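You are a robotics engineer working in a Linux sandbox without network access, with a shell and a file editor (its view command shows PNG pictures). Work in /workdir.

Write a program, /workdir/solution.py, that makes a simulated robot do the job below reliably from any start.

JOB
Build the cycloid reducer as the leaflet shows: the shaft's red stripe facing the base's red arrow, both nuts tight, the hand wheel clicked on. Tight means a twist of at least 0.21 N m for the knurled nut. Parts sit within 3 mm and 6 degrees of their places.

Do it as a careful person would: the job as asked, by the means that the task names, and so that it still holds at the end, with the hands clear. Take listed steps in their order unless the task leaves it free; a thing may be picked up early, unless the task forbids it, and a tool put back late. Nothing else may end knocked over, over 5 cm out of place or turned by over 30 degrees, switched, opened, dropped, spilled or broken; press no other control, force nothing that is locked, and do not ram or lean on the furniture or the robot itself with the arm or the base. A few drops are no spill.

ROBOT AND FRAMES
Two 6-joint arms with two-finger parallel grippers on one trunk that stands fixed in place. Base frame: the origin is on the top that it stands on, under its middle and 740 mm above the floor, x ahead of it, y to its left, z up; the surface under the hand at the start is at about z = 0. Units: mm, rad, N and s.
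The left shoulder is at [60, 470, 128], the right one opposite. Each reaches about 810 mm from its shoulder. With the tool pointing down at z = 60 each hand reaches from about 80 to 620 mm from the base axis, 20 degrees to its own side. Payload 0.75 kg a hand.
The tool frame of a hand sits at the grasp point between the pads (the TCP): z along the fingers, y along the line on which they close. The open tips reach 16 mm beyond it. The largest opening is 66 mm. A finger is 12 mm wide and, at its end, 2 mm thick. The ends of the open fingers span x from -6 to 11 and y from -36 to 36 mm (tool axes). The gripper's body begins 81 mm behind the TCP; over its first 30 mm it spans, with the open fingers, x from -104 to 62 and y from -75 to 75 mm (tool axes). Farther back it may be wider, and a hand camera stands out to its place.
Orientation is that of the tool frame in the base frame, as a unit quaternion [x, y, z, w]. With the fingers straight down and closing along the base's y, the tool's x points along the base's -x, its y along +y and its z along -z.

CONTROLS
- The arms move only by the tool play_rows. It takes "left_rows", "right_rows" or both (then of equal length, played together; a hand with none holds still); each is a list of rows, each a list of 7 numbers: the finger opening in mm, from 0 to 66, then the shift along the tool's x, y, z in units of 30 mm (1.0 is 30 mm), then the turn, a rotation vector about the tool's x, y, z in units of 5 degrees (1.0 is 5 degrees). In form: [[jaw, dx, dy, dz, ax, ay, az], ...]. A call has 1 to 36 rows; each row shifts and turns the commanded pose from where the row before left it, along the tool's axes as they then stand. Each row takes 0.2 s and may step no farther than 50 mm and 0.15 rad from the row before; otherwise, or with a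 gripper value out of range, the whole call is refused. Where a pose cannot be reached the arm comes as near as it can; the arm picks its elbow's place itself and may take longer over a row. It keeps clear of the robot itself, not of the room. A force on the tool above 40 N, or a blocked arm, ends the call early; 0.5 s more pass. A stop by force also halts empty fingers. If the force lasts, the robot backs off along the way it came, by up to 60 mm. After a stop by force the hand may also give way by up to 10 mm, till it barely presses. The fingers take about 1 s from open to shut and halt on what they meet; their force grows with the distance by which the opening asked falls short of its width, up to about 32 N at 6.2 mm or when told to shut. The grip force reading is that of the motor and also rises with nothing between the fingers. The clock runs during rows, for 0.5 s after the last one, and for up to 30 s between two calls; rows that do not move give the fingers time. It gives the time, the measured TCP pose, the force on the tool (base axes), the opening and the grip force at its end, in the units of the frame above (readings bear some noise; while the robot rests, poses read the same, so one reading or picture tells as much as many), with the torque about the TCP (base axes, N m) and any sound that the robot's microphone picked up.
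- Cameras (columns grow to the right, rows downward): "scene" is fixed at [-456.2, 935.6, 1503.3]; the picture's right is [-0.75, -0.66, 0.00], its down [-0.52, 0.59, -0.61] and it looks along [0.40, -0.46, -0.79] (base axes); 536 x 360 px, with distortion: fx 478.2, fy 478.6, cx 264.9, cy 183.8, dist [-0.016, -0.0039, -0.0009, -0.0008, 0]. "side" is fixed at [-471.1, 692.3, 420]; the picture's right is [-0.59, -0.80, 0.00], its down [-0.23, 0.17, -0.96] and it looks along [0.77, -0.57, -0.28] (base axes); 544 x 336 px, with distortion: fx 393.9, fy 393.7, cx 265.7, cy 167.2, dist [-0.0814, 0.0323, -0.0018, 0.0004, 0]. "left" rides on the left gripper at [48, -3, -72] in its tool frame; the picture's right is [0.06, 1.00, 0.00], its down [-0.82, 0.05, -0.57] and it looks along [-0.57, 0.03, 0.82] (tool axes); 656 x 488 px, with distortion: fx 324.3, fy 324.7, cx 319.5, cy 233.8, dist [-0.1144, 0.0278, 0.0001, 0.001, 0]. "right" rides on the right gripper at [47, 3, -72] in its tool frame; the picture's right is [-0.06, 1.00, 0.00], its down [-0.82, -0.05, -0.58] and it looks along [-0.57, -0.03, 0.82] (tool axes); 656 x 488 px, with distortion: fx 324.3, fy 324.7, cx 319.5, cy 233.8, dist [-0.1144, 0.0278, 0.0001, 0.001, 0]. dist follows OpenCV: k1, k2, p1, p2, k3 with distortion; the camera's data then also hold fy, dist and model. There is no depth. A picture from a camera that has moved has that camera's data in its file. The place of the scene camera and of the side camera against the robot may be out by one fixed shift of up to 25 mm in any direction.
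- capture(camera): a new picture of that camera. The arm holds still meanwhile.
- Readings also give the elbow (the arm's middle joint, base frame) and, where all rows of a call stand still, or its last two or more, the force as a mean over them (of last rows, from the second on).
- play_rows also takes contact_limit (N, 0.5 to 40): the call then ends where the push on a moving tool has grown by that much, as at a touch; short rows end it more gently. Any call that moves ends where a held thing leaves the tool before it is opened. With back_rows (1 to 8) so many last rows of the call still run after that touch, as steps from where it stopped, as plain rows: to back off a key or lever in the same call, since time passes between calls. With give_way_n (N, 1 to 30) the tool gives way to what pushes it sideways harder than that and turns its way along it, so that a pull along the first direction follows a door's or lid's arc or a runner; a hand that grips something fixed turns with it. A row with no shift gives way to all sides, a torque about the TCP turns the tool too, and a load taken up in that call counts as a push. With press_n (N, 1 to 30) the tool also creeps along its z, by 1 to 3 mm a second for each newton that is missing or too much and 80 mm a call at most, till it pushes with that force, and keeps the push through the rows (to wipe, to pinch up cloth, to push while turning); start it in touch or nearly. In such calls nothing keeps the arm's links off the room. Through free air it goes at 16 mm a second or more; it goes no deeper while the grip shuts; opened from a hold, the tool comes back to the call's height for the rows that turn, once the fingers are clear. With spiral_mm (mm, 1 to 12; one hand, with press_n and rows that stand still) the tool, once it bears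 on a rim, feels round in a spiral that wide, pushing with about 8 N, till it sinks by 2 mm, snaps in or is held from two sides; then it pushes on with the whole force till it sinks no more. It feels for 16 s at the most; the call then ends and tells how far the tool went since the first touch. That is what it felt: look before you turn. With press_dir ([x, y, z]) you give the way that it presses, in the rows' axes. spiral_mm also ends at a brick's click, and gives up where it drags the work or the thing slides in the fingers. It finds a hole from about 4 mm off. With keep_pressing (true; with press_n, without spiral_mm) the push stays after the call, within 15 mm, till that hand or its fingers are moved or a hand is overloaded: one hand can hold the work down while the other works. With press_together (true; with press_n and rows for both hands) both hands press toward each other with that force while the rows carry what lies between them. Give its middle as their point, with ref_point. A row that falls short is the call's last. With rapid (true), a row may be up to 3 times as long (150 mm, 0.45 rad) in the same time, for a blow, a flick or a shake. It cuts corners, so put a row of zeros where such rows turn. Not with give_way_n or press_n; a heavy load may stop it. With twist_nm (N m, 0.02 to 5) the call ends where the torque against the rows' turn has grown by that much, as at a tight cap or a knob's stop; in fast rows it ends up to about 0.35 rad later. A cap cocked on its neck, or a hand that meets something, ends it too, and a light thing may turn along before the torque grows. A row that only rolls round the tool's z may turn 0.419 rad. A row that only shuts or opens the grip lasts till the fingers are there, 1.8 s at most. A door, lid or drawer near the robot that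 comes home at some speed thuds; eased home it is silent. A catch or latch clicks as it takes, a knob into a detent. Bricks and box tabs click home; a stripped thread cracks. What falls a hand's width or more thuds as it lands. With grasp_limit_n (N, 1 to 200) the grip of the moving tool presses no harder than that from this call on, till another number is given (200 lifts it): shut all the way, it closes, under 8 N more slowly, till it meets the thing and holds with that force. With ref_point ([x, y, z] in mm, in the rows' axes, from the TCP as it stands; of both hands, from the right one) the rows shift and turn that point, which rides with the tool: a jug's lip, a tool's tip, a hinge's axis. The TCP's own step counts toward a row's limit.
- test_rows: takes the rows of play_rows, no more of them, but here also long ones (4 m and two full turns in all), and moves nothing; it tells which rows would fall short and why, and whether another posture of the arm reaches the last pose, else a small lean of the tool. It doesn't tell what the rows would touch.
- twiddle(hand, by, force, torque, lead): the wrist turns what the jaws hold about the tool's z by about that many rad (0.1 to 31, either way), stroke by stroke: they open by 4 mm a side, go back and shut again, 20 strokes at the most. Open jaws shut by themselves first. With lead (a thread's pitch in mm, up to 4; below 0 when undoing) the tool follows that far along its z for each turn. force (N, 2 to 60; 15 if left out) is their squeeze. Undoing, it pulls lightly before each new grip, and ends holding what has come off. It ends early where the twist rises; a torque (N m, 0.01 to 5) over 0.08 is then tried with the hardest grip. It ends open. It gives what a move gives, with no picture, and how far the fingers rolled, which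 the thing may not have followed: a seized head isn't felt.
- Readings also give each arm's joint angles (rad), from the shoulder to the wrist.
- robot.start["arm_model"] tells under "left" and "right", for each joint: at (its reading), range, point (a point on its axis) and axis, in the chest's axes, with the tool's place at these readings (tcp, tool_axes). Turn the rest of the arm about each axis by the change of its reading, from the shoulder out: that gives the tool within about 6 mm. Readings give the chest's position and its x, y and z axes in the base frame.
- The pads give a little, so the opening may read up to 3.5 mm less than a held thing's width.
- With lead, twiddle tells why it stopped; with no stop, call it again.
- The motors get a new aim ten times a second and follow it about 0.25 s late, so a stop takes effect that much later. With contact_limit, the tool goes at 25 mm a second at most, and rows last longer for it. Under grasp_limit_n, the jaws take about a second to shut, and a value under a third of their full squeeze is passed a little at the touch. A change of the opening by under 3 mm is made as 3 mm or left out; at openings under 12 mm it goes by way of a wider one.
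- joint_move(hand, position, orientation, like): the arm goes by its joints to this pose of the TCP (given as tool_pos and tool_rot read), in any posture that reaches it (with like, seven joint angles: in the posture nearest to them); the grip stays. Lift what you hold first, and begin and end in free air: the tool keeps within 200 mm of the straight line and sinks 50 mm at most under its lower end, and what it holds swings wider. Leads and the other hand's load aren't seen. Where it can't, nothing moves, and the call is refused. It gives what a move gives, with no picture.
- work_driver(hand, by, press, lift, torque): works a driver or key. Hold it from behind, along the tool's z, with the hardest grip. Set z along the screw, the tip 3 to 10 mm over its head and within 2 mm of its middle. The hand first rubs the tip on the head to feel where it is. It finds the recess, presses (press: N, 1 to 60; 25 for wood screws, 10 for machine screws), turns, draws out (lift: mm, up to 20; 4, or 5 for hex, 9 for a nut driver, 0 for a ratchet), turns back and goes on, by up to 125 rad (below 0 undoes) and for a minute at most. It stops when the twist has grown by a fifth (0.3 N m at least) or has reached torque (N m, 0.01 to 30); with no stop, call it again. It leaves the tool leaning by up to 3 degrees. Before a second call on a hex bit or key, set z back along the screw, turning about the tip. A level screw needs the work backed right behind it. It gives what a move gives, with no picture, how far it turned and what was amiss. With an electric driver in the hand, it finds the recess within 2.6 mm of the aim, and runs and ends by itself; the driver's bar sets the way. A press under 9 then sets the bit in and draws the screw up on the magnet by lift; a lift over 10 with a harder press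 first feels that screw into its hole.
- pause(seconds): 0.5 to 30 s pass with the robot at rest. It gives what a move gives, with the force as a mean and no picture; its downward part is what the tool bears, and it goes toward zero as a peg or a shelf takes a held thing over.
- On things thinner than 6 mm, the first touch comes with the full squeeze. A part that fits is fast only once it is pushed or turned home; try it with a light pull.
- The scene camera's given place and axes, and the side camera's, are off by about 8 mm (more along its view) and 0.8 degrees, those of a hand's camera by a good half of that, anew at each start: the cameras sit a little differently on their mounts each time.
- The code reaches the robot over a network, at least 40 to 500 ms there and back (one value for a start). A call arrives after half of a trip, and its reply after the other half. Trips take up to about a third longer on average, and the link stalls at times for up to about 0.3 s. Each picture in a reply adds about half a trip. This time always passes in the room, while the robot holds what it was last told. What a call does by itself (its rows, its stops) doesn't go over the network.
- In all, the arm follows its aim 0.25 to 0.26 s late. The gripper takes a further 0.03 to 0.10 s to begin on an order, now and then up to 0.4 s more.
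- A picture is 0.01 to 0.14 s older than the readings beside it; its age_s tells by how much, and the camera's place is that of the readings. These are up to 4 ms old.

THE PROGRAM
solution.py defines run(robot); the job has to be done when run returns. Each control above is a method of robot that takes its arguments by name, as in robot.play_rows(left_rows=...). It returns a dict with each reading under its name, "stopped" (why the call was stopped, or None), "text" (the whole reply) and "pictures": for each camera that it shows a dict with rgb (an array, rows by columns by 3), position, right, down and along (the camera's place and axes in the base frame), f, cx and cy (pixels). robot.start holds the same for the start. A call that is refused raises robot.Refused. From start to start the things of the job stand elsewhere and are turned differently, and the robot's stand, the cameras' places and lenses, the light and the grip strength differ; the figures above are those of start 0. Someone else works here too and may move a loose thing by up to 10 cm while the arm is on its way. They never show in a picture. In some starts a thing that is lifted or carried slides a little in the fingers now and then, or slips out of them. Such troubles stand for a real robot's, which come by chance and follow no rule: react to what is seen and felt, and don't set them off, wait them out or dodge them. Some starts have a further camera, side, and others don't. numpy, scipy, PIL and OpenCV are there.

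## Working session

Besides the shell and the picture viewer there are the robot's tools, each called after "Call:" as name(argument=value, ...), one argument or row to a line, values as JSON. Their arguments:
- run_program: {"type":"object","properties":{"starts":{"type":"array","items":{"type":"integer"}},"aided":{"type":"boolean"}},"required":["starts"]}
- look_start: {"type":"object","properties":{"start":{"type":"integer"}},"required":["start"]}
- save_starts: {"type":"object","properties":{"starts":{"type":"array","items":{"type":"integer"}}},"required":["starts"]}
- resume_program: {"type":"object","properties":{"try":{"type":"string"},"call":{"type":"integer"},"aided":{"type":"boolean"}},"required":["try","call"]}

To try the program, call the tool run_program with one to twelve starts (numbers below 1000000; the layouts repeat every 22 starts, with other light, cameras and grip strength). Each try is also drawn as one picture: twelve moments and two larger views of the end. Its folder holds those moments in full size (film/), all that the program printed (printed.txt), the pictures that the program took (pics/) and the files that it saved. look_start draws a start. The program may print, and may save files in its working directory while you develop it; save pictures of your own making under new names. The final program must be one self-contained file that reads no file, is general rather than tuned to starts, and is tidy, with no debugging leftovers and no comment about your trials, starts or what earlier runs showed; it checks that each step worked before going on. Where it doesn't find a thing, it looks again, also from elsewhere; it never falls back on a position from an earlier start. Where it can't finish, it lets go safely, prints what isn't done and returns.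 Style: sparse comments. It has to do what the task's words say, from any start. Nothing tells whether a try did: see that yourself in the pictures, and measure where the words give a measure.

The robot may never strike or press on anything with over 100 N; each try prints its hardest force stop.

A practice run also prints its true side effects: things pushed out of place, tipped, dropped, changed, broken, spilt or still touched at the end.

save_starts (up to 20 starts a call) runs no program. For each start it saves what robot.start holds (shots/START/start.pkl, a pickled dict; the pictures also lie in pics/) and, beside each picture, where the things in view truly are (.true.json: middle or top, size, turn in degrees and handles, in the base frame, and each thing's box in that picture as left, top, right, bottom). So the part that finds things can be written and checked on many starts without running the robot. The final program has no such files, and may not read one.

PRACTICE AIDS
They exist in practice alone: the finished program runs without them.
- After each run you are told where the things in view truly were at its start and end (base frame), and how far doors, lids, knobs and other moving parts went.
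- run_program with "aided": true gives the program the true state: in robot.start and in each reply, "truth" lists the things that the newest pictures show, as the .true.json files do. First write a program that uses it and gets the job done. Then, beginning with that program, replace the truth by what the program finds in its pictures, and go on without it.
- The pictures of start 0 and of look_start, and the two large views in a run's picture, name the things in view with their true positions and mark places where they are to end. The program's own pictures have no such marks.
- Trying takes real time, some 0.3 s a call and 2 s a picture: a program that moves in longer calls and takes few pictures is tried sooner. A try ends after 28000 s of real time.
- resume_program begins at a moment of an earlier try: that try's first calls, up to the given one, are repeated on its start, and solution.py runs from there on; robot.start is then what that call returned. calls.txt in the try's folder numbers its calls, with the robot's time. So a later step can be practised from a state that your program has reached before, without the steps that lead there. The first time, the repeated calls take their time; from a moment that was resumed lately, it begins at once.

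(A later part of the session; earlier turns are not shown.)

```bash
cd /workdir && cat src/50_plan.py src/60_cell.py
```

```text
# ---------------------------------------------------------------- planning

PAD = 12.0
SHAFT_TOP = 104.0
TILTS = np.radians([0, 10, -10, 20, -20, 30, -30])
YAWS = np.radians(np.arange(0, 360, 15))
RELAY = 25.0
NEVER = 1000.0


def hand_points(gap):
    """Points on the gripper's hull, in the tool frame."""
    points = []
    for z in (16, 11, 4, -5, -18, -33, -49, -65, -81):
        back = 16 - z
        for x in np.linspace(-4 - 0.31 * back, 10 + 0.19 * back, 3 + back // 25):
            for y in np.linspace(min(0.1 * back, 5), 2.5 + 0.43 * back, 2 + back // 30):
                points += [(x, gap / 2 + y, z), (x, -gap / 2 - y, z)]
    points += itertools.product((-32, -11, 11, 32), range(-75, 76, 15), (-81,))
    points += itertools.product((-104, -86, -68, -50), (-30, -10, 10, 30), (-81, -125))
    points += itertools.product((36, 49, 62), (-16, 0, 16), (-58, -86))
    points += itertools.product((-35, 0, 35), (-40, 40), (-120, -160, -200))
    return np.array(points, float)


def clearance(X, obstacles):
    near = obstacles[norm(obstacles[:, :2] - X[:, :2].mean(0), axis=1) < obstacles[:, 2] + 200]
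    beside = np.hypot(X[:, :1] - near[:, 0], X[:, 1:2] - near[:, 1]) - near[:, 2]
    above = X[:, 2:] - near[:, 3]
    return np.where((beside > 0) & (above > 0), np.hypot(beside, above), np.maximum(beside, above)).min(initial=60)


def grasp_pose(kind, foot, yaw, tilt):
    """The tool's pose round an upright part."""
    R = downward(yaw, tilt)
    at = foot + (0, 0, kind.grip + 16 - PAD + 6 * abs(math.sin(tilt)))
    return frame(at - R @ (0 if kind is NUT else 3, 0, PAD), R)


def fallen_grasp(kind, pose, side, tilt):
    """The tool's pose round a fallen part, the fingers tipped toward its foot; `side` (1 or -1) is the camera's."""
    R = downward(azimuth(-side * pose[:2, 2]), side * tilt)
    at = apply(pose, (0, 0, max(kind.grip + 4, 0.62 * kind.height)))
    return frame((*at[:2], max(at[2], 7 + 3 * tilt)) - R @ (3, 0, PAD), R)


def pose_cost(arm, T, hull, obstacles, rise):
    """How awkward a tool pose is that must be reached from `rise` above."""
    X = apply(T, hull)
    over_table = (X[:, 2] + np.where(hull[:, 2] > 0, 5, -2)).min()
    if over_table < 0.5 or min(arm.slack(T), arm.slack(shifted(T, z=rise))) < 0:
        return NEVER
    q = arm.joints(T)
    room = min(clearance(X, obstacles), over_table)
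    if room < 0.5:
        return NEVER
    stretch = max(0, 0.75 - arm.joints(shifted(T, z=rise))[2])
    return max(0, 9 - room) ** 2 / 4 + 15 * stretch + 0.3 * abs(q[5]) + 4 * max(0, abs(q[5]) - 2.6) + abs(q[3])


class Seat:
    """Where a part belongs, in the base's frame. Coming down, its foot passes `top` and may catch at each of `gates`."""

    def __init__(self, kind, at, z, gates, top=None, turn=0.0):
        self.kind, self.pose, self.z = kind, frame((*at, z), rz(turn)), z
        self.gates, self.top = gates, top or gates[0]


def seats():
    """The leaflet's steps in their order."""
    return [[Seat(BEARING, (0, 0), 14, [19.5])],
            [Seat(SHAFT, (0, 0), 16, [32])],
            [Seat(ROLLER, at, 32, [49.5]) for at in PINS],
            [Seat(BUSH, CAM, 35, [59.5], SHAFT_TOP)],
            [Seat(DISC, CAM, 35, [59, 50], SHAFT_TOP, -math.pi / 2)],
            [Seat(TUBE, at, 14, [88]) for at in STUDS],
            [Seat(BAR, (0, 0), 62, [88], SHAFT_TOP)],
            [Seat(GUIDE, (0, 0), 62, [SHAFT_TOP, 72])],
            [Seat(NUT, at, 72, [88]) for at in STUDS],
            [Seat(WHEEL, (0, 0), 90, [SHAFT_TOP])]]


class Move:
    """One way to carry a part: the arm, and the tool's yaw and tilt where it takes the part."""

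    def __init__(self, cost=NEVER, arm=None, yaw=0.0, tilt=0.0):
        self.cost, self.arm, self.yaw, self.tilt = cost, arm, yaw, tilt


class Planner:
    """Weighs grasps against the obstacles as they stand now."""

    def __init__(self, job):
        self.job, self.known = job, {}

    def cost(self, arm, kind, foot, yaw, tilt, rise, without=None, opening=14):
        key = (arm, kind, *foot, round(wrap(yaw), 2), tilt, rise, without)
            if (kind, opening) not in self.known:
                self.known[kind, opening] = hand_points(kind.width + opening)
            if without not in self.known:
                self.known[without] = self.job.obstacles(without)
            self.known[key] = pose_cost(arm, grasp_pose(kind, foot, yaw, tilt), self.known[kind, opening],
                                        self.known[without], rise)

    def picks(self, arm, part, tilt):
        yaws = heading(part.pose) + np.array([0, math.pi]) if part.kind is BAR else YAWS
        for yaw in yaws:
            cost = self.cost(arm, part.kind, part.pose[:3, 3], yaw, tilt, part.kind.height - part.kind.grip + 8, part)
            if cost < NEVER:
                yield cost + 20 * abs(tilt) + part.failures(arm, downward(yaw, tilt)), yaw

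    def put(self, arm, part, goal, rise, yaw, tilt, symmetry):
        """The least cost of setting down a part that was taken at this yaw."""
        yaws = YAWS
        if symmetry:
            yaws = yaw - heading(part.pose) + heading(goal) + 2 * math.pi / symmetry * np.arange(symmetry)
        return min(self.cost(arm, part.kind, goal[:3, 3], y, tilt, rise, part, 6) for y in yaws)

    def direct(self, part, goal, rise, tilts, symmetry, arms=None):
        best = Move()
        for tilt, arm in itertools.product(tilts, arms or self.job.arms):
            if best.cost < 20 * abs(tilt):
                break
            for cost, yaw in sorted(self.picks(arm, part, tilt)):
                if cost > best.cost:
                    break
                cost += self.put(arm, part, goal, rise, yaw, tilt, symmetry)
                if cost < best.cost:
                    best = Move(cost, arm, yaw, tilt)
                if not symmetry:
                    break
        return best

    def to_seat(self, part, seat):
        goal, rise = self.job.base @ seat.pose, seat.top + 8 - seat.z
        tilts = {NUT: TILTS[:1], BAR: TILTS, SHAFT: TILTS}.get(part.kind, TILTS[:5])
        best = self.direct(part, goal, rise, tilts, part.kind.symmetry)
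        if part.kind is SHAFT and best.cost > 8:
            unturned = self.direct(part, goal, rise, tilts, 0)
            best = unturned if unturned.cost + 5 < best.cost else best
        return best

    def relay(self, part, seat):
        """A move to a free place on the table from which the part can go straight to its seat."""
        places, room = self.job.free_places(part)
        far = np.max([norm(places - arm.shoulder[:2], axis=1) for arm in self.job.arms], axis=0)
        merit = np.minimum(room, 45) - 0.25 * np.maximum(far - 520, 0) - 0.02 * norm(places - part.at, axis=1)
        best = (NEVER, None, None)
        for place in places[np.argsort(-merit)][room[np.argsort(-merit)] > 15][:40:2]:
            goal = frame((*place, 0), part.pose[:3, :3])
            move = self.direct(part, goal, 20, TILTS, 2 * (part.kind is BAR))
            if move.cost < best[0]:
                home, part.pose = part.pose, goal
                total = move.cost + self.to_seat(part, seat).cost
                part.pose = home
                best = min(best, (total, move, goal), key=lambda b: b[0])
            if best[0] < 12:
                break
        return best

    def flip(self, part, arms):
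        """How to right a fallen part, or else to lay it where that can be done.

        Gives the arm, the grasp, the part's pose as grasped, and the place and pose to put it down in.
        """
        kind, obstacles, hull = part.kind, self.job.obstacles(part), hand_points(part.kind.width + 14)
        poses, righted, best = [part.pose], frame(), (NEVER, None)
        if part.lean > 150:
            poses, righted = [frame((*part.at, 0), rz(a)) @ kind.lying(179) for a in YAWS[::3]], kind.lying(90)
        elif kind.leans == (90,):
            poses.append(part.pose @ frame((0, 0, kind.height), ry(math.pi)))
        for arm in arms:
            places = self.job.roomy_places(arm, Part(kind, frame()), part.at)[:12:4]
            for pose, side, tilt in itertools.product(poses, (1, -1), np.radians(range(55, -1, -5))):
                grasp = fallen_grasp(kind, pose, side, tilt)
                cost = pose_cost(arm, grasp, hull, obstacles, 35) + part.failures(arm, grasp[:3, :3])
                for (extra, rest), place in itertools.product(((0, righted), (100, shifted(pose, *-part.at))), places):
                    if cost + extra < best[0] - 2:
                        tool = rest @ inv(pose) @ grasp
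                        put = min(pose_cost(arm, place @ frame(R=rz(a)) @ tool, hull, obstacles, 20) for a in YAWS)
                        best = min(best, (cost + extra + put, (arm, grasp, pose, place, rest)), key=lambda b: b[0])
        note("flip", round(best[0], 1), part.lean, part.at)
        if best[1] is None:
            raise Trouble(f"the fallen {kind.name} can't be taken")
        return best[1]


# ---------------------------------------------------------------- the workplace

# Where the left hand looks over the table from: x, y, yaw and tilt. The right hand's are mirrored.
SURVEY = [(270, 130, -90, -25), (170, 260, -100, -20), (370, 280, -80, -25), (300, 500, -90, -25), (300, 430, 60, -25)]
EVERYWHERE = [np.array([x, y], float) for x in (360, 90) for y in range(-560, 561, 160)]
POLE = [(0, 0, 50, 50), (0, 0, 40, 95), (-12, 0, 28, 140), (-35, 0, 28, 400), (-70, 0, 28, 600)]
ARM_FOOT = [(107, 12), (101, 128), (97, 190), (70, 400)]
PLATE_COLUMNS = [(x, y, 14, 0, 13) for x in range(-88, 89, 16) for y in range(-66, 55, 15)] + [(0, 0, 21, 0, 19)]


class Cell:
    """The arms, what stands on the table, and the ways between."""

    def __init__(self, robot):
        self.robot = robot
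        self.arms = [Arm(robot, "left"), Arm(robot, "right")]
        self.base, self.shape, self.sightings = None, bare_base(), []
        self.loose, self.built, self.looks, self.surveyed = [], [], 0, False
        self.fixed = np.array(POLE + [(*arm.shoulder[:2], *column) for arm in self.arms for column in ARM_FOOT], float)

    def obstacles(self, without=None):
        """Columns for all that stands on the table, apart from one part and what it rests on."""
        ignored = REST if without is not None and without.kind is BAR else None
        rows = [self.fixed, *(part.columns() for part in self.loose if part is not without and part.kind is not ignored)]
        if self.base is not None:
            rows.append(columns(np.vstack([self.shape.solids, PLATE_COLUMNS]), self.base))
        return np.vstack(rows)

    def free_places(self, part):
        """Places on the table, and the room that a part would have round it at each."""
        obstacles = self.obstacles(part if part.kind is not BAR else None)
        places = np.array(list(itertools.product(range(100, 461, 20), range(-500, 501, 20))), float)
        return places, np.min([(norm(places[:, None] + own[:2] - part.at - obstacles[:, :2], axis=2) - obstacles[:, 2]).min(1) - own[2]
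                               for own in part.columns()], axis=0)

    def roomy_places(self, arm, part, near):
        """Places on the table to put a part down at, the best first."""
        places, room = self.free_places(part)
        far = norm(places - arm.shoulder[:2], axis=1)
        merit = np.minimum(room, 45) - 0.05 * norm(places - near, axis=1) - np.maximum(abs(far - 400) - 110, 0)
        return [frame((*at, 0)) for at in places[np.argsort(-merit)]]

    @staticmethod
    def sidesteps(arm, T):
        """Steps that may come before a swing: none, away from the arm's own foot or the pole, or to a short radius."""
        from_pole, from_foot = T[:2, 3], T[:2, 3] - arm.shoulder[:2]
        to_radius = from_foot * (265 / norm(from_foot) - 1)
        away = to_radius if norm(from_foot) < 265 else from_pole * max(0, 240 / norm(from_pole) - 1)
        return np.zeros(2), away, to_radius

    def route(self, arm, goal, jaw, load):
        """The poses up, and those across and down to the goal, no higher than the obstacles call for."""
        obstacles, start = self.obstacles(), arm.pose
        hull = np.vstack([hand_points(gap) for gap in {arm.jaw, jaw}] + ([] if load is None else [load]))

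        def room(poses):
            return min(clearance(apply(T, hull), obstacles) for T in poses)

        def straight(A, B, step=30):
            return [arm.eased(T) for T in between(A, B, step)] if norm(A[:3, 3] - B[:3, 3]) > 1 else []

        best = (-math.inf,)
        for height, step in sorted(itertools.product(range(65, 270, 15), range(3)), key=lambda c: c[0] + 50 * c[1]):
            A, B = (shifted(T, z=max(0, height - apply(T, hull)[:, 2].min())) for T in (start, goal))
            A2, B2 = (shifted(T, *self.sidesteps(arm, T)[step]) for T in (A, B))
            across = straight(A, A2) + arm.arc(A2, B2) + straight(B2, B)
            spare = room(across) - max(min(18, room([A, B]) - 2), 8 if height < 110 else 1)
            if spare > best[0] + 1 or spare > 0:
                best = (spare, A, across, B)
            if spare > 0:
                break
        _, A, across, B = best
        up = straight(start, A, 20)
        return up + up[-1:], across + straight(B, goal, 20)

    def go(self, arm, goal, jaw=None, load=None):
        up, onward = self.route(arm, goal, arm.jaw if jaw is None else jaw, load)
        if not arm.follow(up + onward, jaw, jaw_after=len(up)):
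            note("STOP", arm.reply["text"])
            raise Trouble(f"the {arm.name} arm was stopped on its way: {arm.reply['stopped'] or 'out of reach'}")

    def park(self, arm):
        if arm.pose[1, 3] * arm.side < 480 or arm.pose[2, 3] < 200:
            self.go(arm, frame((*(arm.shoulder[:2] + polar(250, 0.3 * arm.side)), 240), downward(0.3 * arm.side)), OPEN)

    def travel(self, arm, goal, jaw=None, load=None):
        self.park(self.arms[1 - self.arms.index(arm)])
        self.go(arm, arm.eased(goal), jaw, load)

    def look(self, arm):
        view = arm.look()
        if arm.gap > 60 and len(arm.mount_fits) < 7:
            arm.check_mount(view)
        return view.hide_fingers()

    def nearer_arm(self, at):
        return min(self.arms, key=lambda arm: norm(at - arm.shoulder[:2]))

    def look_at(self, arm, at, height=250, roll=0.0, jaw=OPEN, load=None):
        """A picture of a place on the table from above."""
        way = at - arm.shoulder[:2]
        waist = arm.side * np.clip(arm.side * azimuth(way), -1.25, 0.6)
        stand = arm.shoulder[:2] + polar(np.clip(norm(way), 250, 430), waist)
        stand[0] = min(stand[0], 400)
        R = tipped(at - stand, math.atan2(norm(at - stand), height + 80)) @ downward(waist + roll, -0.3)
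        self.travel(arm, frame((*stand, height), R), jaw, load)
        return self.look(arm)

    def survey(self):
        views = []
        for arm in self.arms:
            for x, y, yaw, tilt in SURVEY:
                self.travel(arm, frame((x, y * arm.side, 280), downward(*np.radians([yaw * arm.side, tilt]))), OPEN)
                views.append(self.look(arm))
                self.note_base(views[-1])
            if self.sightings:
                views += [self.view_base(arm, 0, 70), self.view_base(arm, 1.2 * arm.side, 40)]
        for at in itertools.product((260, 400, 120), (0, 180, -180)):
            if self.base is None and self.note_base(self.look_at(self.nearer_arm(at), np.array(at), 280)):
                views += [self.view_base(arm, roll * arm.side, 60) for arm in self.arms for roll in (0, 1.2)]
        if self.base is None:
            raise Trouble("the base was not found")
        self.fixed = np.vstack([self.fixed, find_leaflet(views)[:, [0, 1, 2, 4]]])
        self.take_stock([spot for view in views for spot in spot_parts(view, KINDS)])
        self.surveyed = True
        self.search(KINDS[:-1], EVERYWHERE)

    def note_base(self, view):
        fit = find_base(view, self.shape)
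        if fit:
            self.sightings.append(Sighting(view, fit))
            self.base = calibrate(self.arms, self.sightings)
        return fit

    def view_base(self, arm, roll, back):
        yaw = azimuth(self.base[:2, 3] - arm.shoulder[:2]) + roll
        self.travel(arm, frame((*(self.base[:2, 3] - polar(back, yaw)), 170), downward(yaw)), OPEN)
        view = self.look(arm)
        fit = view.search(self.shape, self.base, (8, 8, 8, 2, 2, 2), nearby(5), 0.7)
        if fit.score > 0.6:
            self.sightings.append(Sighting(view, view.fit(self.shape, fit.pose, (9, 9, 9, 3, 3, 3), (3, 2, 2))))
            self.base = calibrate(self.arms, self.sightings)
        return view

    def find_base_again(self, arm, load=None):
        for roll in (0, 1.2, -1.2):
            fit = find_base(self.look_at(arm, self.base[:2, 3], 250, roll, None, load), self.shape)
            if fit:
                note("base again", untwist(inv(self.base) @ fit.pose), fit.score)
                self.base = levelled(fit.pose)
                return
        raise Trouble("the base is not where it was")

    def lacking(self, kind):
        return kind.count - sum(thing.kind is kind for thing in self.loose + self.built)

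    def is_free(self, at, without=None):
        taken = self.obstacles(without)
        return -130 < at[0] < 640 and abs(at[1]) < 720 and (norm(taken[:, :2] - at, axis=1) > taken[:, 2] + 5).all()

    def take_stock(self, spots):
        for spot in sorted(spots, key=lambda s: -s.merit):
            if spot.merit > 0.55 and self.lacking(spot.kind) > 0 and self.is_free(spot.at, spot):
                self.loose.append(spot)
                note("found", spot.kind.name, spot.at, spot.merit, "lean", spot.lean)

    def search(self, kinds, places):
        """Looks at one place after another, each time from another side, while parts of these kinds are missing."""
        for at in places:
            missing = [kind for kind in kinds if self.lacking(kind)]
            if missing:
                self.looks += 1
                view = self.look_at(self.nearer_arm(at), at, roll=(1.3, 0, -1.3)[self.looks % 3])
                self.take_stock(sum((spot_fallen(view, kind, self.is_free) for kind in missing), spot_parts(view, missing)))
```

```bash
cd /workdir && cat src/70_hold.py
```

```text
# ---------------------------------------------------------------- a part in the hand

HOVER = 5.5
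TIGHT = 0.35


class Hold:
    """A part between the fingers.

    `held` is its pose in the tool's frame, `rest` the one it would be put on the table in, and `base` is the base's
    pose as this hand last saw it.
    """

    def __init__(self, cell, arm, kind, held):
        self.cell, self.arm, self.kind, self.held = cell, arm, kind, held
        self.base, self.seat, self.seated, self.width, self.rest = cell.base, None, None, arm.gap, frame()

    @property
    def pose(self):
        return self.arm.pose @ self.held

    @property
    def load(self):
        return apply(self.held, self.kind.hull)

    def gone(self):
        return self.arm.gap < self.width - 5

    def best_turn(self, goal, rise, symmetry):
        """Of the equal turns of a goal, the one that suits the arm best, and its cost."""
        turns = 2 * math.pi / symmetry * np.arange(symmetry) if symmetry else YAWS
        hull, obstacles = hand_points(self.kind.width + 6), self.cell.obstacles()
        poses = [shifted(goal, z=3) @ frame(R=rz(a)) @ self.rest @ inv(self.held) for a in turns]
        costs = [pose_cost(self.arm, T, hull, obstacles, rise) + 2 * (self.kind is NUT) * self.arm.joints(T)[5] for T in poses]
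        return turns[np.argmin(costs)], min(costs)

    def sight_part(self, view):
        """Finds the part in the fingers, also where it has slid or swung."""
        kind, axis = self.kind, self.held[:3, 2]
        across = np.cross((0, 1, 0), axis) / norm(np.cross((0, 1, 0), axis))
        pads = frame(apply(self.held, (0, 0, kind.grip + 4)), np.c_[across, np.cross(axis, across), axis])
        shape = Posed(kind.shape if axis[2] < -0.8 else kind.whole, inv(pads) @ self.held)
        spin = {SHAFT: 5, DISC: 4, BAR: 0.8}.get(kind, 0)
        fit = view.search(shape, view.tool @ pads, (1.5, 0.6, 1.5, 0.8, 3, spin), nearby(1.5)[:5], 0.75, (8, 5, 3, 2, 2))
        if fit.score < 0.65:
            slides = sorted(itertools.product(range(-8, 21, 4), range(-18, 19, 6)), key=lambda s: abs(s[0]) + abs(s[1]))
            slid = view.search(shape, view.tool @ pads, (4, 0.6, 10, 0.8, 12, spin),
                               [(0, 0, z, 0, swing, 0) for z, swing in slides], 0.8, (8, 5, 3, 2, 2))
            fit = slid if slid.score > fit.score + 0.12 else fit
        note("  held", fit.x, round(fit.score, 2), fit.count)
        if fit.score > 0.35:
            self.held = inv(view.tool) @ fit.pose @ shape.T
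        view.hide(kind.shape.solids, view.tool @ self.held)

    def sight(self):
        """From one picture: the part's pose in the fingers and the base's. False if the base isn't there."""
        if self.gone():
            raise Trouble(f"the {self.kind.name} slipped out of the fingers")
        return self.observe()

    def observe(self):
        view = self.cell.look(self.arm)
        self.sight_part(view)
        fit = view.search(self.cell.shape, self.base, (3, 3, 1, 0.5, 0.5, 1), nearby(4), 0.55, (8, 5, 3, 2, 2))
        note("  base", fit.x, round(fit.score, 2), fit.count)
        if fit.score > 0.35:
            self.base = fit.pose
        note("  foot", self.foot(), self.arm.reply[self.arm.name + "_force"])
        return fit.score > 0.35

    def tool(self, z, aside=(0, 0), turn=0.0):
        """The tool's pose that has the part's foot at this height over its seat."""
        at = frame((*(self.seated[:2, 3] + aside), z), self.seated[:3, :3] @ rz(turn))
        return self.base @ at @ inv(self.held)

    def foot(self):
        return (inv(self.base) @ self.pose)[:3, 3] - (*self.seated[:2, 3], 0)

    def hover(self, gate, aside=(0, 0), within=0.55):
        """Comes to rest a little above a gate, right over it."""
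        arm, point, goal = self.arm, self.held[:3, 3], self.tool(gate, aside)
        arm.glide(arm.true_pose(arm.swung(arm.joints(goal), point, apply(goal, point)[2] + HOVER)), 6)
        arm.settle(goal, point, within, HOVER, 3, 0.3 if self.kind in (DISC, BAR) else 1, 5)

    def line_up(self, seat):
        """Brings the part to just over its first gate."""
        arm, cell = self.arm, self.cell
        for _ in range(3):
            self.base, rise = cell.base, seat.top + 8 - seat.z
            turn, cost = self.best_turn(self.base @ seat.pose, rise, self.kind.symmetry)
            if cost >= NEVER and self.kind is SHAFT:
                turn, cost = self.best_turn(self.base @ seat.pose, rise, 0)
            if cost >= NEVER:
                raise Trouble(f"the {self.kind.name} can't be put in as it is held")
            self.seat, self.seated = seat, seat.pose @ frame(R=rz(turn))
            on_axis = -seat.pose[:2, 3] * (seat.top > seat.gates[0])
            cell.travel(arm, self.tool(seat.top + 14, on_axis), load=self.load)
            if self.sight():
                break
            cell.find_base_again(arm, self.load)
        else:
            raise Trouble("the base can't be seen from over its seat")
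        if norm(untwist(inv(cell.base) @ self.base)[[0, 1, 5]]) > 3:
            cell.base = levelled(self.base)
        if seat.top > seat.gates[0]:
            self.hover(seat.top, on_axis, 1.5)
            arm.glide(self.tool(seat.gates[0] + 9, on_axis))
            self.sight()
        note("  lined up", self.foot(), "cost", round(cost, 1))

    def lower(self, gate, floor):
        """Takes the part down through a gate, till the picture shows it past."""
        for attempt in range(6):
            self.hover(gate)
            self.arm.dip(self.held[:3, 3], self.base[2, 3] + max(gate - 7, floor - 3))
            self.sight()
            if self.foot()[2] > gate - 3.2 and attempt % 2 == 0:
                note("  BLOCKED at", gate)
                self.arm.press(4, spiral_mm=4)
                note("  spiral", self.arm.reply["text"][-300:])
                self.sight()
            if self.foot()[2] < gate - 3.2:
                return
            note("  STILL BLOCKED at", gate)
            self.arm.glide(shifted(self.arm.pose, z=HOVER))
            self.sight()
        raise Trouble(f"the {self.kind.name} won't go in")

    def release(self, by=7):
        above_tips = apply(self.pose, self.kind.hull)[:, 2].max() - apply(self.arm.pose, (0, 0, 16))[2]
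        self.arm.release(min(OPEN, self.kind.width + by), above_tips + 12)

    def put_in(self, seat):
        for push in (2.5, 6):
            if self.foot()[2] > seat.z + 1.2:
                self.arm.glide(self.tool(seat.z - push), 4)
                self.sight()
        if self.foot()[2] > seat.z + 3:
            note("  HIGH")
            self.arm.press(8, spiral_mm=2)
            self.sight()
        if self.foot()[2] > seat.z + 3.5:
            raise Trouble(f"the {self.kind.name} sticks above its seat")
        self.release()
        return True

    def roll_range(self):
        """The ends of the last joint's free travel from where it stands."""
        arm, hull, rolls = self.arm, hand_points(36), np.arange(-2.75, 2.76, 0.25)
        here = abs(rolls - arm.q[5]).argmin()
        free = [clearance(apply(arm.true_pose(np.r_[arm.q[:5], a]), hull), self.cell.fixed) > 4 or a == rolls[here] for a in rolls]
        stretches = ndimage.label(free)[0]
        return rolls[stretches == stretches[here]][[0, -1]]

    def on_stud(self, height):
        """Takes the nut to be on its stud, wherever the fingers have got to."""
        self.held = inv(self.arm.pose) @ self.base @ frame((*self.seated[:2, 3], height))

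    def regrip(self, roll, height):
        """Opens round the nut and rolls back, the fingertips at this height."""
        arm = self.arm

        def centre(within):
            tips = frame(apply(self.base, (*self.seated[:2, 3], height)), downward(heading(arm.pose) + math.pi))
            arm.settle(tips @ frame((0, 0, -16)), within=within, height=within + 1, yaw=5, tries=2)

        arm.grip(36)
        centre(2.5)
        arm.roll(roll, 0.4, 36)
        centre(1.5)

    def tighten(self, end):
        """Turns on by small steps till the twist is reached, fails to come or the fingers slip; gives the twist read."""
        arm, torques = self.arm, [0]
        while torques[-1] < TIGHT and arm.gap > self.width - 1.5 and arm.q[5] < end and len(torques) < 5 + 40 * max(torques):
            arm.roll((arm.q if arm.lost else arm.aim)[5] + 0.03, 0.1, 0)
            torques.append(arm.torque)
        note("  tighten", torques, arm.gap)
        return max(torques)

    def screw_on(self, seat):
        arm, heights, stop_at = self.arm, [self.foot()[2]], 0.16
        first, last = self.roll_range()
        arm.glide(self.tool(heights[0] - 2))
        while len(heights) < 7 or heights[-7] - heights[-1] > 0.3 * (last - first):
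            near = heights[-1] < seat.z + 2.7
            ran = arm.roll(last - 0.25, 0.09 if near else 0.4, 0, twist_nm=stop_at if near else 0.3)
            note("  stroke", ran, arm.q[5], arm.torque, arm.gap, arm.reply.get("heard"))
            self.on_stud(heights[-1] - 1)
            if not self.gone():
                self.observe()
            heights.append(np.clip(self.foot()[2], heights[-1] - 3, heights[-1] + 1))
            if (not ran or arm.torque > 0.15) and heights[-1] < seat.z + 3.5:
                if self.tighten(last + 0.1) > 0.28:
                    arm.grip(36)
                    self.release(8)
                    return True
                stop_at = min(stop_at + 0.03, 0.25)
            self.regrip(first, seat.z + 7)
            if heights[-1] > seat.z + 6 and heights[-2] - heights[-1] < 0.4:
                arm.grip(0)
                arm.glide(shifted(arm.pose, z=-3))
        arm.grip(0)
        self.on_stud(heights[-1])
        if heights[-1] > seat.z + 7:
            raise Trouble("the nut's thread does not catch")
        self.release(8)
        return False

    def click_on(self, seat):
        """Presses the wheel down in the fingers; if that makes no snap, presses on its top with the fingertips."""
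        arm, snaps = self.arm, self.arm.snaps
        arm.glide(self.tool(self.foot()[2]))
        for force in (10, 20, 30):
            if arm.snaps == snaps and self.tool(seat.z)[2, 3] - arm.pose[2, 3] < 5:
                arm.press(force, 6)
                note("  press", force, arm.reply[arm.name + "_force"], arm.reply.get("heard"), self.foot())
        self.sight()
        self.release()
        if arm.snaps > snaps:
            return True
        top = frame(apply(self.base, (0, 0, seat.z + WHEEL.height)), arm.pose[:3, :3]) @ frame((0, 0, -16))
        for rows in (0, 5, 8):
            arm.glide(shifted(top, z=8), jaw=0)
            arm.settle(top, above=8, height=4)
            arm.press(30, 10)
            if rows and arm.snaps == snaps:
                arm.shove(rows)
            note("  push", rows, arm.reply[arm.name + "_force"], arm.reply.get("heard"), arm.pose[:3, 3] - top[:3, 3])
            arm.glide(shifted(arm.pose, z=15))
            if arm.snaps > snaps:
                return True
        return False

    def landed(self):
        """Where a part that was lost over its seat has come to rest on its way in; None if it isn't there."""
        if self.seated is None or norm(self.foot()[:2]) > 12:
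            return None
        heights = np.arange(0, self.foot()[2] - self.seat.z + 4, 3)
        self.cell.travel(self.arm, self.tool(max(self.foot()[2], self.seat.top) + 30), OPEN)
        view, kind = self.cell.look(self.arm), self.kind
        self.base = view.search(self.cell.shape, self.base, (3, 3, 1, 0.5, 0.5, 1), nearby(4), 0.55, (8, 5, 3, 2, 2)).pose
        fit = view.search(kind.shape, self.base @ self.seated, (1, 1, 30, 2, 2, 8 if kind.symmetry else 0),
                          [(0, 0, z, 0, 0, 0) for z in heights], 0.85, (5, 3, 2, 2))
        body = (view.silhouette(kind.shape.solids, fit.pose) > 0) & (view.hidden == 0)
        coloured = colour_masks(view)[kind.colour][body].sum() > 0.6 * kind.share * body.sum()
        note("  landed", fit.x, fit.score, coloured)
        return fit.pose if fit.score > 0.5 and coloured else None

    def install(self, seat):
        """Fits the part and lets go; False if it is in place but could not be made fast."""
        self.line_up(seat)
        for gate in seat.gates:
            self.lower(gate, seat.z)
        return {NUT: self.screw_on, WHEEL: self.click_on}.get(self.kind, self.put_in)(seat)
```

```bash
cd /workdir && cat src/80_job.py; cat dev/core.py; cat solution.py
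```

```text
# ---------------------------------------------------------------- the job

class Job(Cell):
    def __init__(self, robot):
        super().__init__(robot)
        self.steps, self.hold, self.last_seen = seats(), None, {}
        self.mishaps = (Trouble, robot.Refused, np.linalg.LinAlgError)

    def close_on(self, arm, goal, kind, over):
        above = shifted(goal, z=over + 6)
        arm.glide(above, 12, min(OPEN, kind.width + 14))
        arm.settle(above, within=2.5, height=5, tries=2)
        if not arm.glide(goal):
            raise Trouble(f"the fingers were stopped on their way to the {kind.name}")
        arm.settle(goal)
        arm.grip(0)
        note("  miss", untwist(inv(goal) @ arm.pose), "gap", arm.gap, "force", arm.reply[arm.name + "_grip_force"])
        if not kind.width - 5 < arm.gap < kind.width + 2:
            arm.release(min(OPEN, kind.width + 14), over + 10)
            raise Trouble(f"the {kind.name} was missed")

    def find_again(self, part, arm):
        """Updates a part's pose from a picture taken where the hand is."""
        kind, view = part.kind, self.look(arm)
        spots = spot_parts(view, [kind], part.at)
        if all(spot.merit < 0.8 for spot in spots):
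            spots += spot_fallen(view, kind, lambda at: True, part.at)
        spot = max((s for s in spots if norm(s.at - part.at) < 22), key=lambda s: s.merit, default=None)
        if spot is None:
            self.loose.remove(part)
            self.last_seen[kind] = part.at
            raise Trouble(f"the {kind.name} is not where it was")
        note("pick", kind.name, arm.name, "off", spot.at - part.at, "merit", spot.merit, "lean", spot.lean)
        spread = (3, 3, 1.2, 0, 0, 5 if kind.symmetry else 0)
        part.pose = spot.pose if spot.fallen else view.fit(kind.shape, spot.pose, spread, (3, 2, 2)).pose

    def take(self, part, arm, grasp, over):
        self.close_on(arm, grasp, part.kind, over)
        held = inv(arm.pose) @ part.pose
        held[1, 3] -= apply(held, (0, 0, part.kind.grip))[1]
        self.loose.remove(part)
        if part.kind is BAR and part.pose[2, 3] > 6:
            self.loose.append(Part(REST, levelled(part.pose)))
        self.hold = Hold(self, arm, part.kind, held)

    def pick(self, part, move):
        """Takes a part; False if it stands so differently that the move has to be planned anew."""
        arm, kind, planned, checked = move.arm, part.kind, part.pose, part.checked
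        part.tried.append((arm, downward(move.yaw, move.tilt)))
        above = shifted(grasp_pose(kind, part.pose[:3, 3], move.yaw, move.tilt), z=kind.height - kind.grip + 30)
        out_of_sight = (kind.height + 30) * math.sin(move.tilt) + min(kind.radius, 46) - 32
        further = shifted(above, *polar(-max(0, out_of_sight), move.yaw))
        self.travel(arm, further if pose_cost(arm, further, hand_points(OPEN), self.obstacles(), 0) < 20 else above, OPEN)
        self.find_again(part, arm)
        part.checked = True
        turned = wrap(heading(part.pose) - heading(planned), 2 * math.pi / kind.symmetry) if kind.symmetry else 0
        note("  move", np.degrees([move.yaw, move.tilt]), move.cost)
        if part.fallen or not checked and (norm(part.at - planned[:2, 3]) > 8 or abs(turned) > 0.3):
            note("REPLAN")
            part.tried.pop()
            return False
        self.take(part, arm, grasp_pose(kind, part.pose[:3, 3], move.yaw + turned * (kind is BAR), move.tilt), kind.height - kind.grip)
        return True

    def stand_up(self, part):
        arm, grasp, *_ = Planner(self).flip(part, self.arms)
        part.tried.append((arm, grasp[:3, :3]))
        self.travel(arm, shifted(grasp, z=45), OPEN)
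        self.find_again(part, arm)
        part.tried.pop()
        if part.fallen:
            arm, grasp, part.pose, place, rest = Planner(self).flip(part, [arm])
            part.tried.append((arm, grasp[:3, :3]))
            if norm(rotvec(grasp[:3, :3].T @ arm.pose[:3, :3])) > 0.4:
                self.travel(arm, shifted(grasp, z=45))
            self.take(part, arm, grasp, 25)
            self.hold.rest = rest
            self.set_down(place)

    def set_down(self, place=None):
        """Puts the held part on the table: at the place, or on a free one near the hand."""
        hold, arm = self.hold, self.hold.arm
        if place is None:
            upright = levelled(hold.pose)
            place = self.roomy_places(arm, Part(hold.kind, upright), upright[:2, 3])[0] @ frame(R=upright[:3, :3])
        goal = place @ frame(R=rz(hold.best_turn(place, 20, 2 * (hold.kind is BAR))[0])) @ hold.rest
        self.travel(arm, shifted(goal @ inv(hold.held), z=14), load=hold.load)
        if hold.gone():
            raise Trouble(f"the {hold.kind.name} slipped out of the fingers")
        hold.sight_part(self.look(arm))
        arm.glide(shifted(goal @ inv(hold.held), z=1), 3)
        arm.press(2, 5)
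        note("  set down", untwist(inv(goal) @ hold.pose), arm.reply[arm.name + "_force"])
        self.loose.append(Part(hold.kind, shifted(goal, *(hold.pose - goal)[:2, 3])))
        hold.release(12)
        self.hold = None

    def shaft_error(self, arm):
        """From a picture: the angle by which the stripe is off the arrow, and where the shaft's foot is."""
        view = self.look(arm)
        base = view.search(self.shape, self.base, (3, 3, 2, 1, 1, 1), nearby(4), 0.55, (8, 5, 3, 2, 2))
        seat = base.pose @ self.steps[1][0].pose
        fit = view.search(SHAFT_END, seat, (1.5, 1.5, 1, 0, 0, 30), nearby(1.5), 0.8, (8, 5, 3, 2, 2))
        if fit.score < 0.8:
            fits = [view.fit(SHAFT_END, fit.pose @ frame(R=rz(a)), (1.5, 1.5, 1, 0, 0, 20), (5, 3, 2, 2)) for a in YAWS]
            fit = max(fits, key=lambda f: f.score)
        error = wrap(heading(fit.pose) - heading(seat))
        note("  shaft", math.degrees(error), fit.x, round(fit.score, 2), fit.count, "base", round(base.score, 2))
        if base.score < 0.35 or fit.score < 0.6 or fit.count < 30:
            return None, None
        return error, fit.pose[:3, 3]

    def view_shaft(self):
        arm = self.nearer_arm(self.base[:2, 3])
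        for roll in (0, 1.5, -1.5):
            yaw = azimuth(self.base[:2, 3] - arm.shoulder[:2]) + roll
            self.travel(arm, frame((*self.base[:2, 3], SHAFT_TOP + 42), downward(yaw)), OPEN)
            error, foot = self.shaft_error(arm)
            if error is not None:
                return arm, error, foot
            self.find_base_again(arm)
        raise Trouble("the shaft's pointer can't be seen")

    def true_shaft(self, within):
        """Turns the shaft by its end till the stripe faces the arrow."""
        for _ in range(6):
            arm, error, foot = self.view_shaft()
            if abs(error) < math.radians(within):
                return
            foot, hull, obstacles = foot + (0, 0, 13), hand_points(26), self.obstacles()

            def cost(yaw, tilt, turn):
                return 20 * abs(tilt) + 30 * abs(turn + error) + max(
                    pose_cost(arm, grasp_pose(SHAFT, foot, yaw + t * turn, tilt), hull, obstacles, 25) for t in (0, 0.25, 0.5, 0.75, 1))

            yaw, tilt, turn = min(itertools.product(YAWS, TILTS[:5], {-error, np.clip(-error, -1, 1)}), key=lambda c: cost(*c))
            if cost(yaw, tilt, turn) >= NEVER:
                raise Trouble("the shaft's end is out of reach")
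            self.travel(arm, shifted(grasp_pose(SHAFT, foot, yaw, tilt), z=35), OPEN)
            again = self.shaft_error(arm)[1]
            foot = foot if again is None else again + (0, 0, 13)
            self.close_on(arm, grasp_pose(SHAFT, foot, yaw, tilt), SHAFT, 13)
            about = frame(-foot) @ arm.pose
            poses = [frame(foot, rz(a)) @ about for a in np.linspace(0, turn, 3 + int(abs(turn) / 0.1))[1:]]
            arm.follow(poses)
            arm.settle(poses[-1], within=3, height=3, yaw=0.7, tries=2)
            arm.release(24, 25)
        raise Trouble("the shaft's stripe does not stay at the arrow")

    def choose(self, free):
        """The next part, its seat and the move; with a place on the table if it must be set down on its way."""
        planner = Planner(self)
        parts = [part for part in self.loose if part.kind is free[0].kind]
        moves = [[planner.to_seat(part, seat) for seat in free] for part in parts]
        costs = np.array([[min(move.cost, RELAY) for move in row] for row in moves])
        i, j = min(zip(*linear_sum_assignment(costs)), key=lambda pair: costs[pair])
        part, seat, move = parts[i], free[j], moves[i][j]
        if move.cost > RELAY:
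            cost, detour, goal = planner.relay(part, seat)
            note("relay", cost, move.cost, goal is not None and goal[:2, 3])
            if cost + 10 < move.cost:
                return part, seat, detour, goal
        if move.cost >= NEVER:
            raise Trouble(f"there is no way to bring the {part.kind.name} to its place")
        return part, seat, move, None

    def step(self, free):
        """Brings one part to one of the free seats, or at least nearer to it."""
        kind = free[0].kind
        if kind in self.last_seen:
            at = self.last_seen.pop(kind)
            self.search([kind], [at, at, *(at + polar(140, a) for a in (0, 2.1, 4.2))])
        if self.lacking(kind) == len(free):
            self.search([kind], EVERYWHERE)
        if self.lacking(kind) == len(free):
            raise Trouble(f"no {kind.name} was found")
        for part in self.loose:
            if part.kind is kind and part.fallen:
                return self.stand_up(part)
        if kind is WHEEL:
            self.true_shaft(2.5)
        elif kind is ROLLER and len(free) == kind.count or kind is DISC:
            self.true_shaft(4)
        part, seat, move, stop = self.choose(free)
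        if not self.pick(part, move):
            return
        if stop is not None:
            return self.set_down(stop)
        if not self.hold.install(seat):
            print(f"The {kind.name} is in its place but could not be made fast.")
        self.fitted(seat)

    def fitted(self, seat):
        self.hold = None
        self.built.append(seat)
        self.shape = self.shape.plus(seat.kind.shape, seat.pose)

    def free_hands(self):
        """After a mishap: what is still held goes back on the table."""
        hold = self.hold
        if hold is None:
            return
        if hold.gone():
            self.last_seen[hold.kind], self.hold = hold.pose[:2, 3], None
            pose = hold.landed()
            if pose is None:
                return
            del self.last_seen[hold.kind]
            if (inv(hold.base) @ pose)[2, 3] < hold.seat.z + 2 and hold.kind not in (NUT, WHEEL):
                return self.fitted(hold.seat)
            self.close_on(hold.arm, pose @ inv(hold.held), hold.kind, 25)
            self.hold = hold
        if hold.seated is not None and norm(hold.foot()[:2]) < 15:
            hold.arm.glide(shifted(hold.arm.pose, z=max(0, SHAFT_TOP + 8 - hold.foot()[2])))
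        self.set_down()

    def open_seats(self):
        """The seats that the current step of the leaflet still has to fill."""
        return next(filter(None, ([seat for seat in step if seat not in self.built] for step in self.steps)), [])

    def assemble(self):
        mishaps, done = [], 0
        while self.open_seats():
            try:
                if not self.surveyed:
                    self.survey()
                elif self.hold:
                    self.free_hands()
                else:
                    self.step(self.open_seats())
                mishaps.append(None)
            except self.mishaps as trouble:
                note("TROUBLE", trouble)
                mishaps.append(str(trouble))
                if mishaps.count(str(trouble)) > 3:
                    raise
            if len(self.built) > done:
                mishaps, done = [], len(self.built)
            elif len(mishaps) > 20:
                raise Trouble(f"the {self.open_seats()[0].kind.name} could not be brought to its place")
            dump_job(self)

    def withdraw(self):
        """Sets down what is held and takes both hands clear."""
        for action in (self.free_hands, *(lambda arm=arm: self.park(arm) for arm in self.arms)):
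            for _ in range(3):
                try:
                    action()
                    break
                except self.mishaps as trouble:
                    print(f"While withdrawing: {trouble}.")


def run(robot):
    job = Job(robot)
    try:
        job.assemble()
    except job.mishaps as trouble:
        left = [step[0].kind.name for step in job.steps if any(seat not in job.built for seat in step)]
        print(f"Not finished: {trouble}. Not fitted: {', '.join(left)}.")
    job.withdraw()
import glob,pickle,sys,time,re
for _f in sorted(glob.glob('/workdir/src/*.py')): exec(compile(open(_f).read(),_f,'exec'))
np.set_printoptions(precision=2,suppress=True,linewidth=200)
sys.path.insert(0,'/workdir/dev')
from mont import mont
class Rec:
    """records calls"""
    def __init__(s,robot): s.robot=robot; s.start=robot.start; s.Refused=robot.Refused; s.log=[]; s.tag=''
    def __getattr__(s,name):
        def call(**kw):
            r=getattr(s.robot,name)(**kw)
            s.log.append(dict(name=name,kw=kw,r=r,tag=s.tag,wall=time.time())); return r
        return call
    def save(s,**extra): pickle.dump(dict(start=s.start,log=s.log,base=s.base,**extra),open('log.pkl','wb'))
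class Still:
    """offline stand-in"""
    class Refused(Exception): pass
    def __init__(s,start): s.start=start
    def capture(s,camera): return s.start
def draw(view,shape,T,k=2,box=None,im=None,col=(0,255,0)):
    if im is None: im=cv2.resize((255*(view.rgb[:,:,::-1]/255.)**0.7).astype(np.uint8),None,fx=k,fy=k,interpolation=cv2.INTER_CUBIC)
    E=shape.edges((inv(T)@view.camera)[:3,3]); uv=view.pixels(apply(T,E[:,:3])); ok=view.shows(uv)
    for p in uv[ok]: cv2.circle(im,tuple(np.round(((p+.5)*k-.5)*8).astype(int)),7,col,-1,cv2.LINE_AA,3)
    if box is not None:
        h,w=view.hidden.shape; c=np.clip(uv[ok].mean(0) if ok.any() else uv.mean(0),box/2,[w-box/2,h-box/2]); x0,y0=((c-box/2)*k).astype(int)
        im=im[y0:y0+int(box*k),x0:x0+int(box*k)]
    return im
def replay(path):
    """arms and views of a recorded run"""
    d=pickle.load(open(path+'/log.pkl','rb')); A={h:Arm(Still(d['start']),h) for h in('left','right')}; V=[]
    for l in d['log']:
        if l['name']=='capture':
            h=l['kw']['camera']; v=View(A[h],l['r']['pictures'][h]); v.tag=l['tag']; V.append(v)
        elif 'left_tool_pos' in l['r']:
            for a in A.values(): a.read(l['r'])
    return d,A,V
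REC=[None]
def note(*a):
    r=REC[0]; t=' '.join(str(round(x,2)) if isinstance(x,float) else str(x) for x in a)
    if r is None: print(t); return
    t=' | '.join(l for l in t.split('\n') if not re.match(r'(left|right)_(tool|joint|elbow|grip|finger)|chest',l))
    r.tag=t; open('notes.txt','a').write(f'[{len(r.log)+r.base}] {t}\n')
class _P(pickle.Pickler):
    def persistent_id(s,o):
        if isinstance(o,Rec): return 'robot'
        if isinstance(o,Kind): return 'k:'+o.name
        if isinstance(o,Lens): return 'l:'+o.hand
def dump_job(job,name=None):
    for a in job.arms:
        a.lens.hand=a.name
        if not hasattr(job,'_l'): pickle.dump(a.lens.__dict__,open(f'lens_{a.name}.pkl','wb'))
    job._l=1; r=job.robot; n=len(r.log)+r.base
    _P(open(f'job{n}.pkl','wb')).dump(job); note('== state',n)
def load_job(folder,n,robot):
    class U(pickle.Unpickler):
        def find_class(s,m,n):
            if n=='Refused': return robot.Refused if robot is not None else Still.Refused
            return globals()[n] if m in('core','__main__') else super().find_class(m,n)
        def persistent_load(s,i):
            if i=='robot': return robot
            if i[0]=='k': return [k for k in KINDS if k.name==i[2:]][0]
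            l=Lens.__new__(Lens); l.__dict__=pickle.load(open(f'{folder}/lens_{i[2:]}.pkl','rb')); return l
    job=U(open(f'{folder}/job{n}.pkl','rb')).load(); del job._l
    if robot is not None: robot.base=n
    return job
Rec.base=0
def rectify(view,T,z,half=25,k=8):
    """picture laid on the plane z of frame T; x right, y up"""
    g=(np.arange(2*half*k)+.5)/k-half
    X=np.dstack([*np.meshgrid(g,-g),np.full((len(g),)*2,z)]).reshape(-1,3)
    uv=view.pixels(apply(T,X)).reshape(len(g),len(g),2).astype(np.float32)
    im=cv2.remap((255*(view.rgb[:,:,::-1]/255.)**0.7).astype(np.uint8),uv,None,cv2.INTER_CUBIC)
    for t in range(-half,half+1,5):
        for s in range(-half,half+1,5): cv2.circle(im,(int((t+half)*k),int((s+half)*k)),2 if t==0 or s==0 else 1,(0,255,255),-1)
    return im
def refine(make,p0,items,spread=(2,2,2,2,2,4),rounds=5,reach=3,sig=1.5):
    """items: (view,pose[,spread]); jointly fits shape numbers and poses"""
    p=np.array(p0,float); poses=[i[1] for i in items]; P0=list(poses); xs=[np.zeros(6) for i in items]
    sp=[np.array(i[2] if len(i)>2 else spread,float)+1e-4 for i in items]
    for r in range(rounds):
        rows=[];rhs=[];n=len(p); sc=[]
        for k,(view,*_) in enumerate(items):
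            T=inv(view.camera)@P0[k]@twist(xs[k]); eye=inv(T)[:3,3]
            def alle(pp):
                s=make(pp); return s,np.vstack([s.fixed,*(flanks(so,eye) for so in s.turned)])
            s,E=alle(p); vis=unhidden(E[:,:3],eye,s.solids)
            X=apply(T,E[:,:3]); vis&=view.shows(view.lens.project(X))&(X[:,2]>20)
            f=view.match(E[vis],T,reach)
            if f is None: continue
            X,uv,out,w=f
            res=lambda XX,TT:((view.lens.project(apply(TT,XX))-uv)*out).sum(1)
            r0=res(X,T); J=np.zeros((len(X),n+6*len(items)))
            for i in range(n):
                E2=alle(p+0.01*np.eye(n)[i])[1]
                if len(E2)==len(E): J[:,i]=(res(E2[vis,:3],T)-r0)/0.01
            for i in range(6): J[:,n+6*k+i]=(res(X,inv(view.camera)@P0[k]@twist(xs[k]+0.01*np.eye(6)[i]))-r0)/0.01
            W=np.sqrt(w/(1+(r0/max(0.7,2*0.7**r))**2)**2); rows.append(J*W[:,None]); rhs.append(-r0*W); sc.append(((w>.3)&(abs(r0)<.8)).mean())
        pr=np.r_[np.full(n,sig),*sp]; cur=np.r_[p-p0,*xs]
        A=np.vstack(rows+[np.diag(1/pr)]); d=np.linalg.lstsq(A,np.concatenate(rhs+[-cur/pr]),rcond=None)[0]
        p+=d[:n]
        for k in range(len(items)): xs[k]=xs[k]+d[n+6*k:n+6*k+6]
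    sd=np.sqrt(np.diag(np.linalg.inv(A.T@A)))[:n]
    return p,sd,[P@twist(x) for P,x in zip(P0,xs)],xs,np.array(sc)
def views_of(folder,n):
    """views of a run, with the calibration of job state n"""
    job=load_job(folder,n,None); d=pickle.load(open(folder+'/log.pkl','rb')); A={a.name:a for a in job.arms}; V={}
    base=d.get('base',0)
    for i,l in enumerate(d['log']):
        if l['name']=='capture':
            h=l['kw']['camera']; v=View(A[h],l['r']['pictures'][h]).hide_fingers(); V[i+1+base]=v
        elif 'left_tool_pos' in l['r']:
            for a in A.values(): a.read(l['r'])
    return job,V,d
_LOGS={}
def log_of(folder):
    if folder not in _LOGS: _LOGS.clear(); _LOGS[folder]=pickle.load(open(folder+'/log.pkl','rb'))
    return _LOGS[folder]
def crop(folder,n,box=(228,120,200,200),k=1.6,gamma=0.6):
    d=log_of(folder); l=d['log'][n-1-d.get('base',0)]; im=list(l['r']['pictures'].values())[0]['rgb'][:,:,::-1]; x,y,w,h=box
    im=cv2.resize((255*(im[y:y+h,x:x+w]/255.)**gamma).astype(np.uint8),None,fx=k,fy=k,interpolation=cv2.INTER_CUBIC)
    cv2.putText(im,f'{folder[-2:]}:{n}',(4,14),0,0.5,(0,255,255),1); return im
def view_at(folder,n):
    """job as it stood before call n, and that call's view"""
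    d=log_of(folder); b=d.get('base',0)
    m=max(k for k in (int(re.search(r'job(\d+)',f)[1]) for f in glob.glob(folder+'/job*.pkl')) if k<n or k==32)
    job=load_job(folder,m,None)
    for l in d['log'][:n-b][::-1]:
        if 'left_tool_pos' in l['r']:
            for a in job.arms: a.read(l['r'])
            break
    l=d['log'][n-1-b]; h=l['kw']['camera']; arm=[a for a in job.arms if a.name==h][0]
    v=View(arm,l['r']['pictures'][h]).hide_fingers(); v.truth=l['r'].get('truth',[]); return job,v
def joints_of(folder):
    """per play_rows call: number, hand, commanded joint path, measured joints, reply"""
    d=log_of(folder); A={h:Arm(Still(d['start']),h) for h in('left','right')}; cmd={}; out=[]
    for i,l in enumerate(d['log']):
        r=l['r']
        if l['name']=='joint_move':
            h=l['kw']['hand']; cmd[h]=frame(l['kw']['position'],Rotation.from_quat(l['kw']['orientation']).as_matrix()); A[h].read(r)
        elif l['name']=='play_rows':
            h='left' if 'left_rows' in l['kw'] else 'right'; a=A[h]; P=[]; q0=a.q.copy(); a.read(r)
            if h not in cmd: continue
            for row in l['kw'][h+'_rows']:
                cmd[h]=cmd[h]@twist(np.r_[np.array(row[1:4])*30,np.array(row[4:])*5]); P.append(a.ik(cmd[h]))
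            out.append(dict(n=i+1+d.get('base',0),h=h,P=np.array(P),q0=q0,q=a.q.copy(),r=r,tag=l['tag'],arm=a))
            if r['stopped'] or 'out of reach' in r['text']: del cmd[h]
        elif l['name']=='twiddle': cmd.pop(l['kw']['hand'],None)
    return out
NAMES={'ball bearing':BEARING,'cam shaft':SHAFT,'brass roller':ROLLER,'cam bush':BUSH,'lobed disc':DISC,'spacer tube':TUBE,'bridge bar':BAR,'flanged guide':GUIDE}
def truth_of(s):
    import json
    T=max((json.load(open(f))['things'] for f in glob.glob(f'/workdir/shots/{s%22}/pics/*.true.json')),key=len); seen={}
    for f in glob.glob(f'/workdir/shots/{s%22}/pics/*.true.json'):
        for t in json.load(open(f))['things']: seen[t['name'],*t['centre']]=t
    return [(NAMES.get(t['name'],t['name']),frame((*t['centre'][:2],t['foot_top_z'][0]),rz(math.radians(t['yaw'])))) for t in seen.values()]
def survey_of(s):
    d=pickle.load(open(f'/workdir/tmp/surv/{s}.pkl','rb'))
    chk=Arm.check_mount; Arm.check_mount=lambda *a:None; job=Job(Still(d['start'])); Arm.check_mount=chk; job.base=d['base']; A={a.name:a for a in job.arms}; V=[]
    for a in job.arms: a.errors,a.mount=d['cal'][a.name]
    for h,rgb,q,gap in d['views']:
        A[h].q,A[h].gap=q,gap; V.append(View(A[h],dict(rgb=rgb)).hide_fingers())
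    return job,V
Arm.snaps=0; Cell.looks=0; Part.checked=False
import os; os.environ['OMP_NUM_THREADS']=os.environ['OPENBLAS_NUM_THREADS']='1'
import sys; sys.path.insert(0,'/workdir/dev')
import core
def run(robot):
    r=core.REC[0]=core.Rec(robot)
    try: core.run(r)
    finally: r.save()
```

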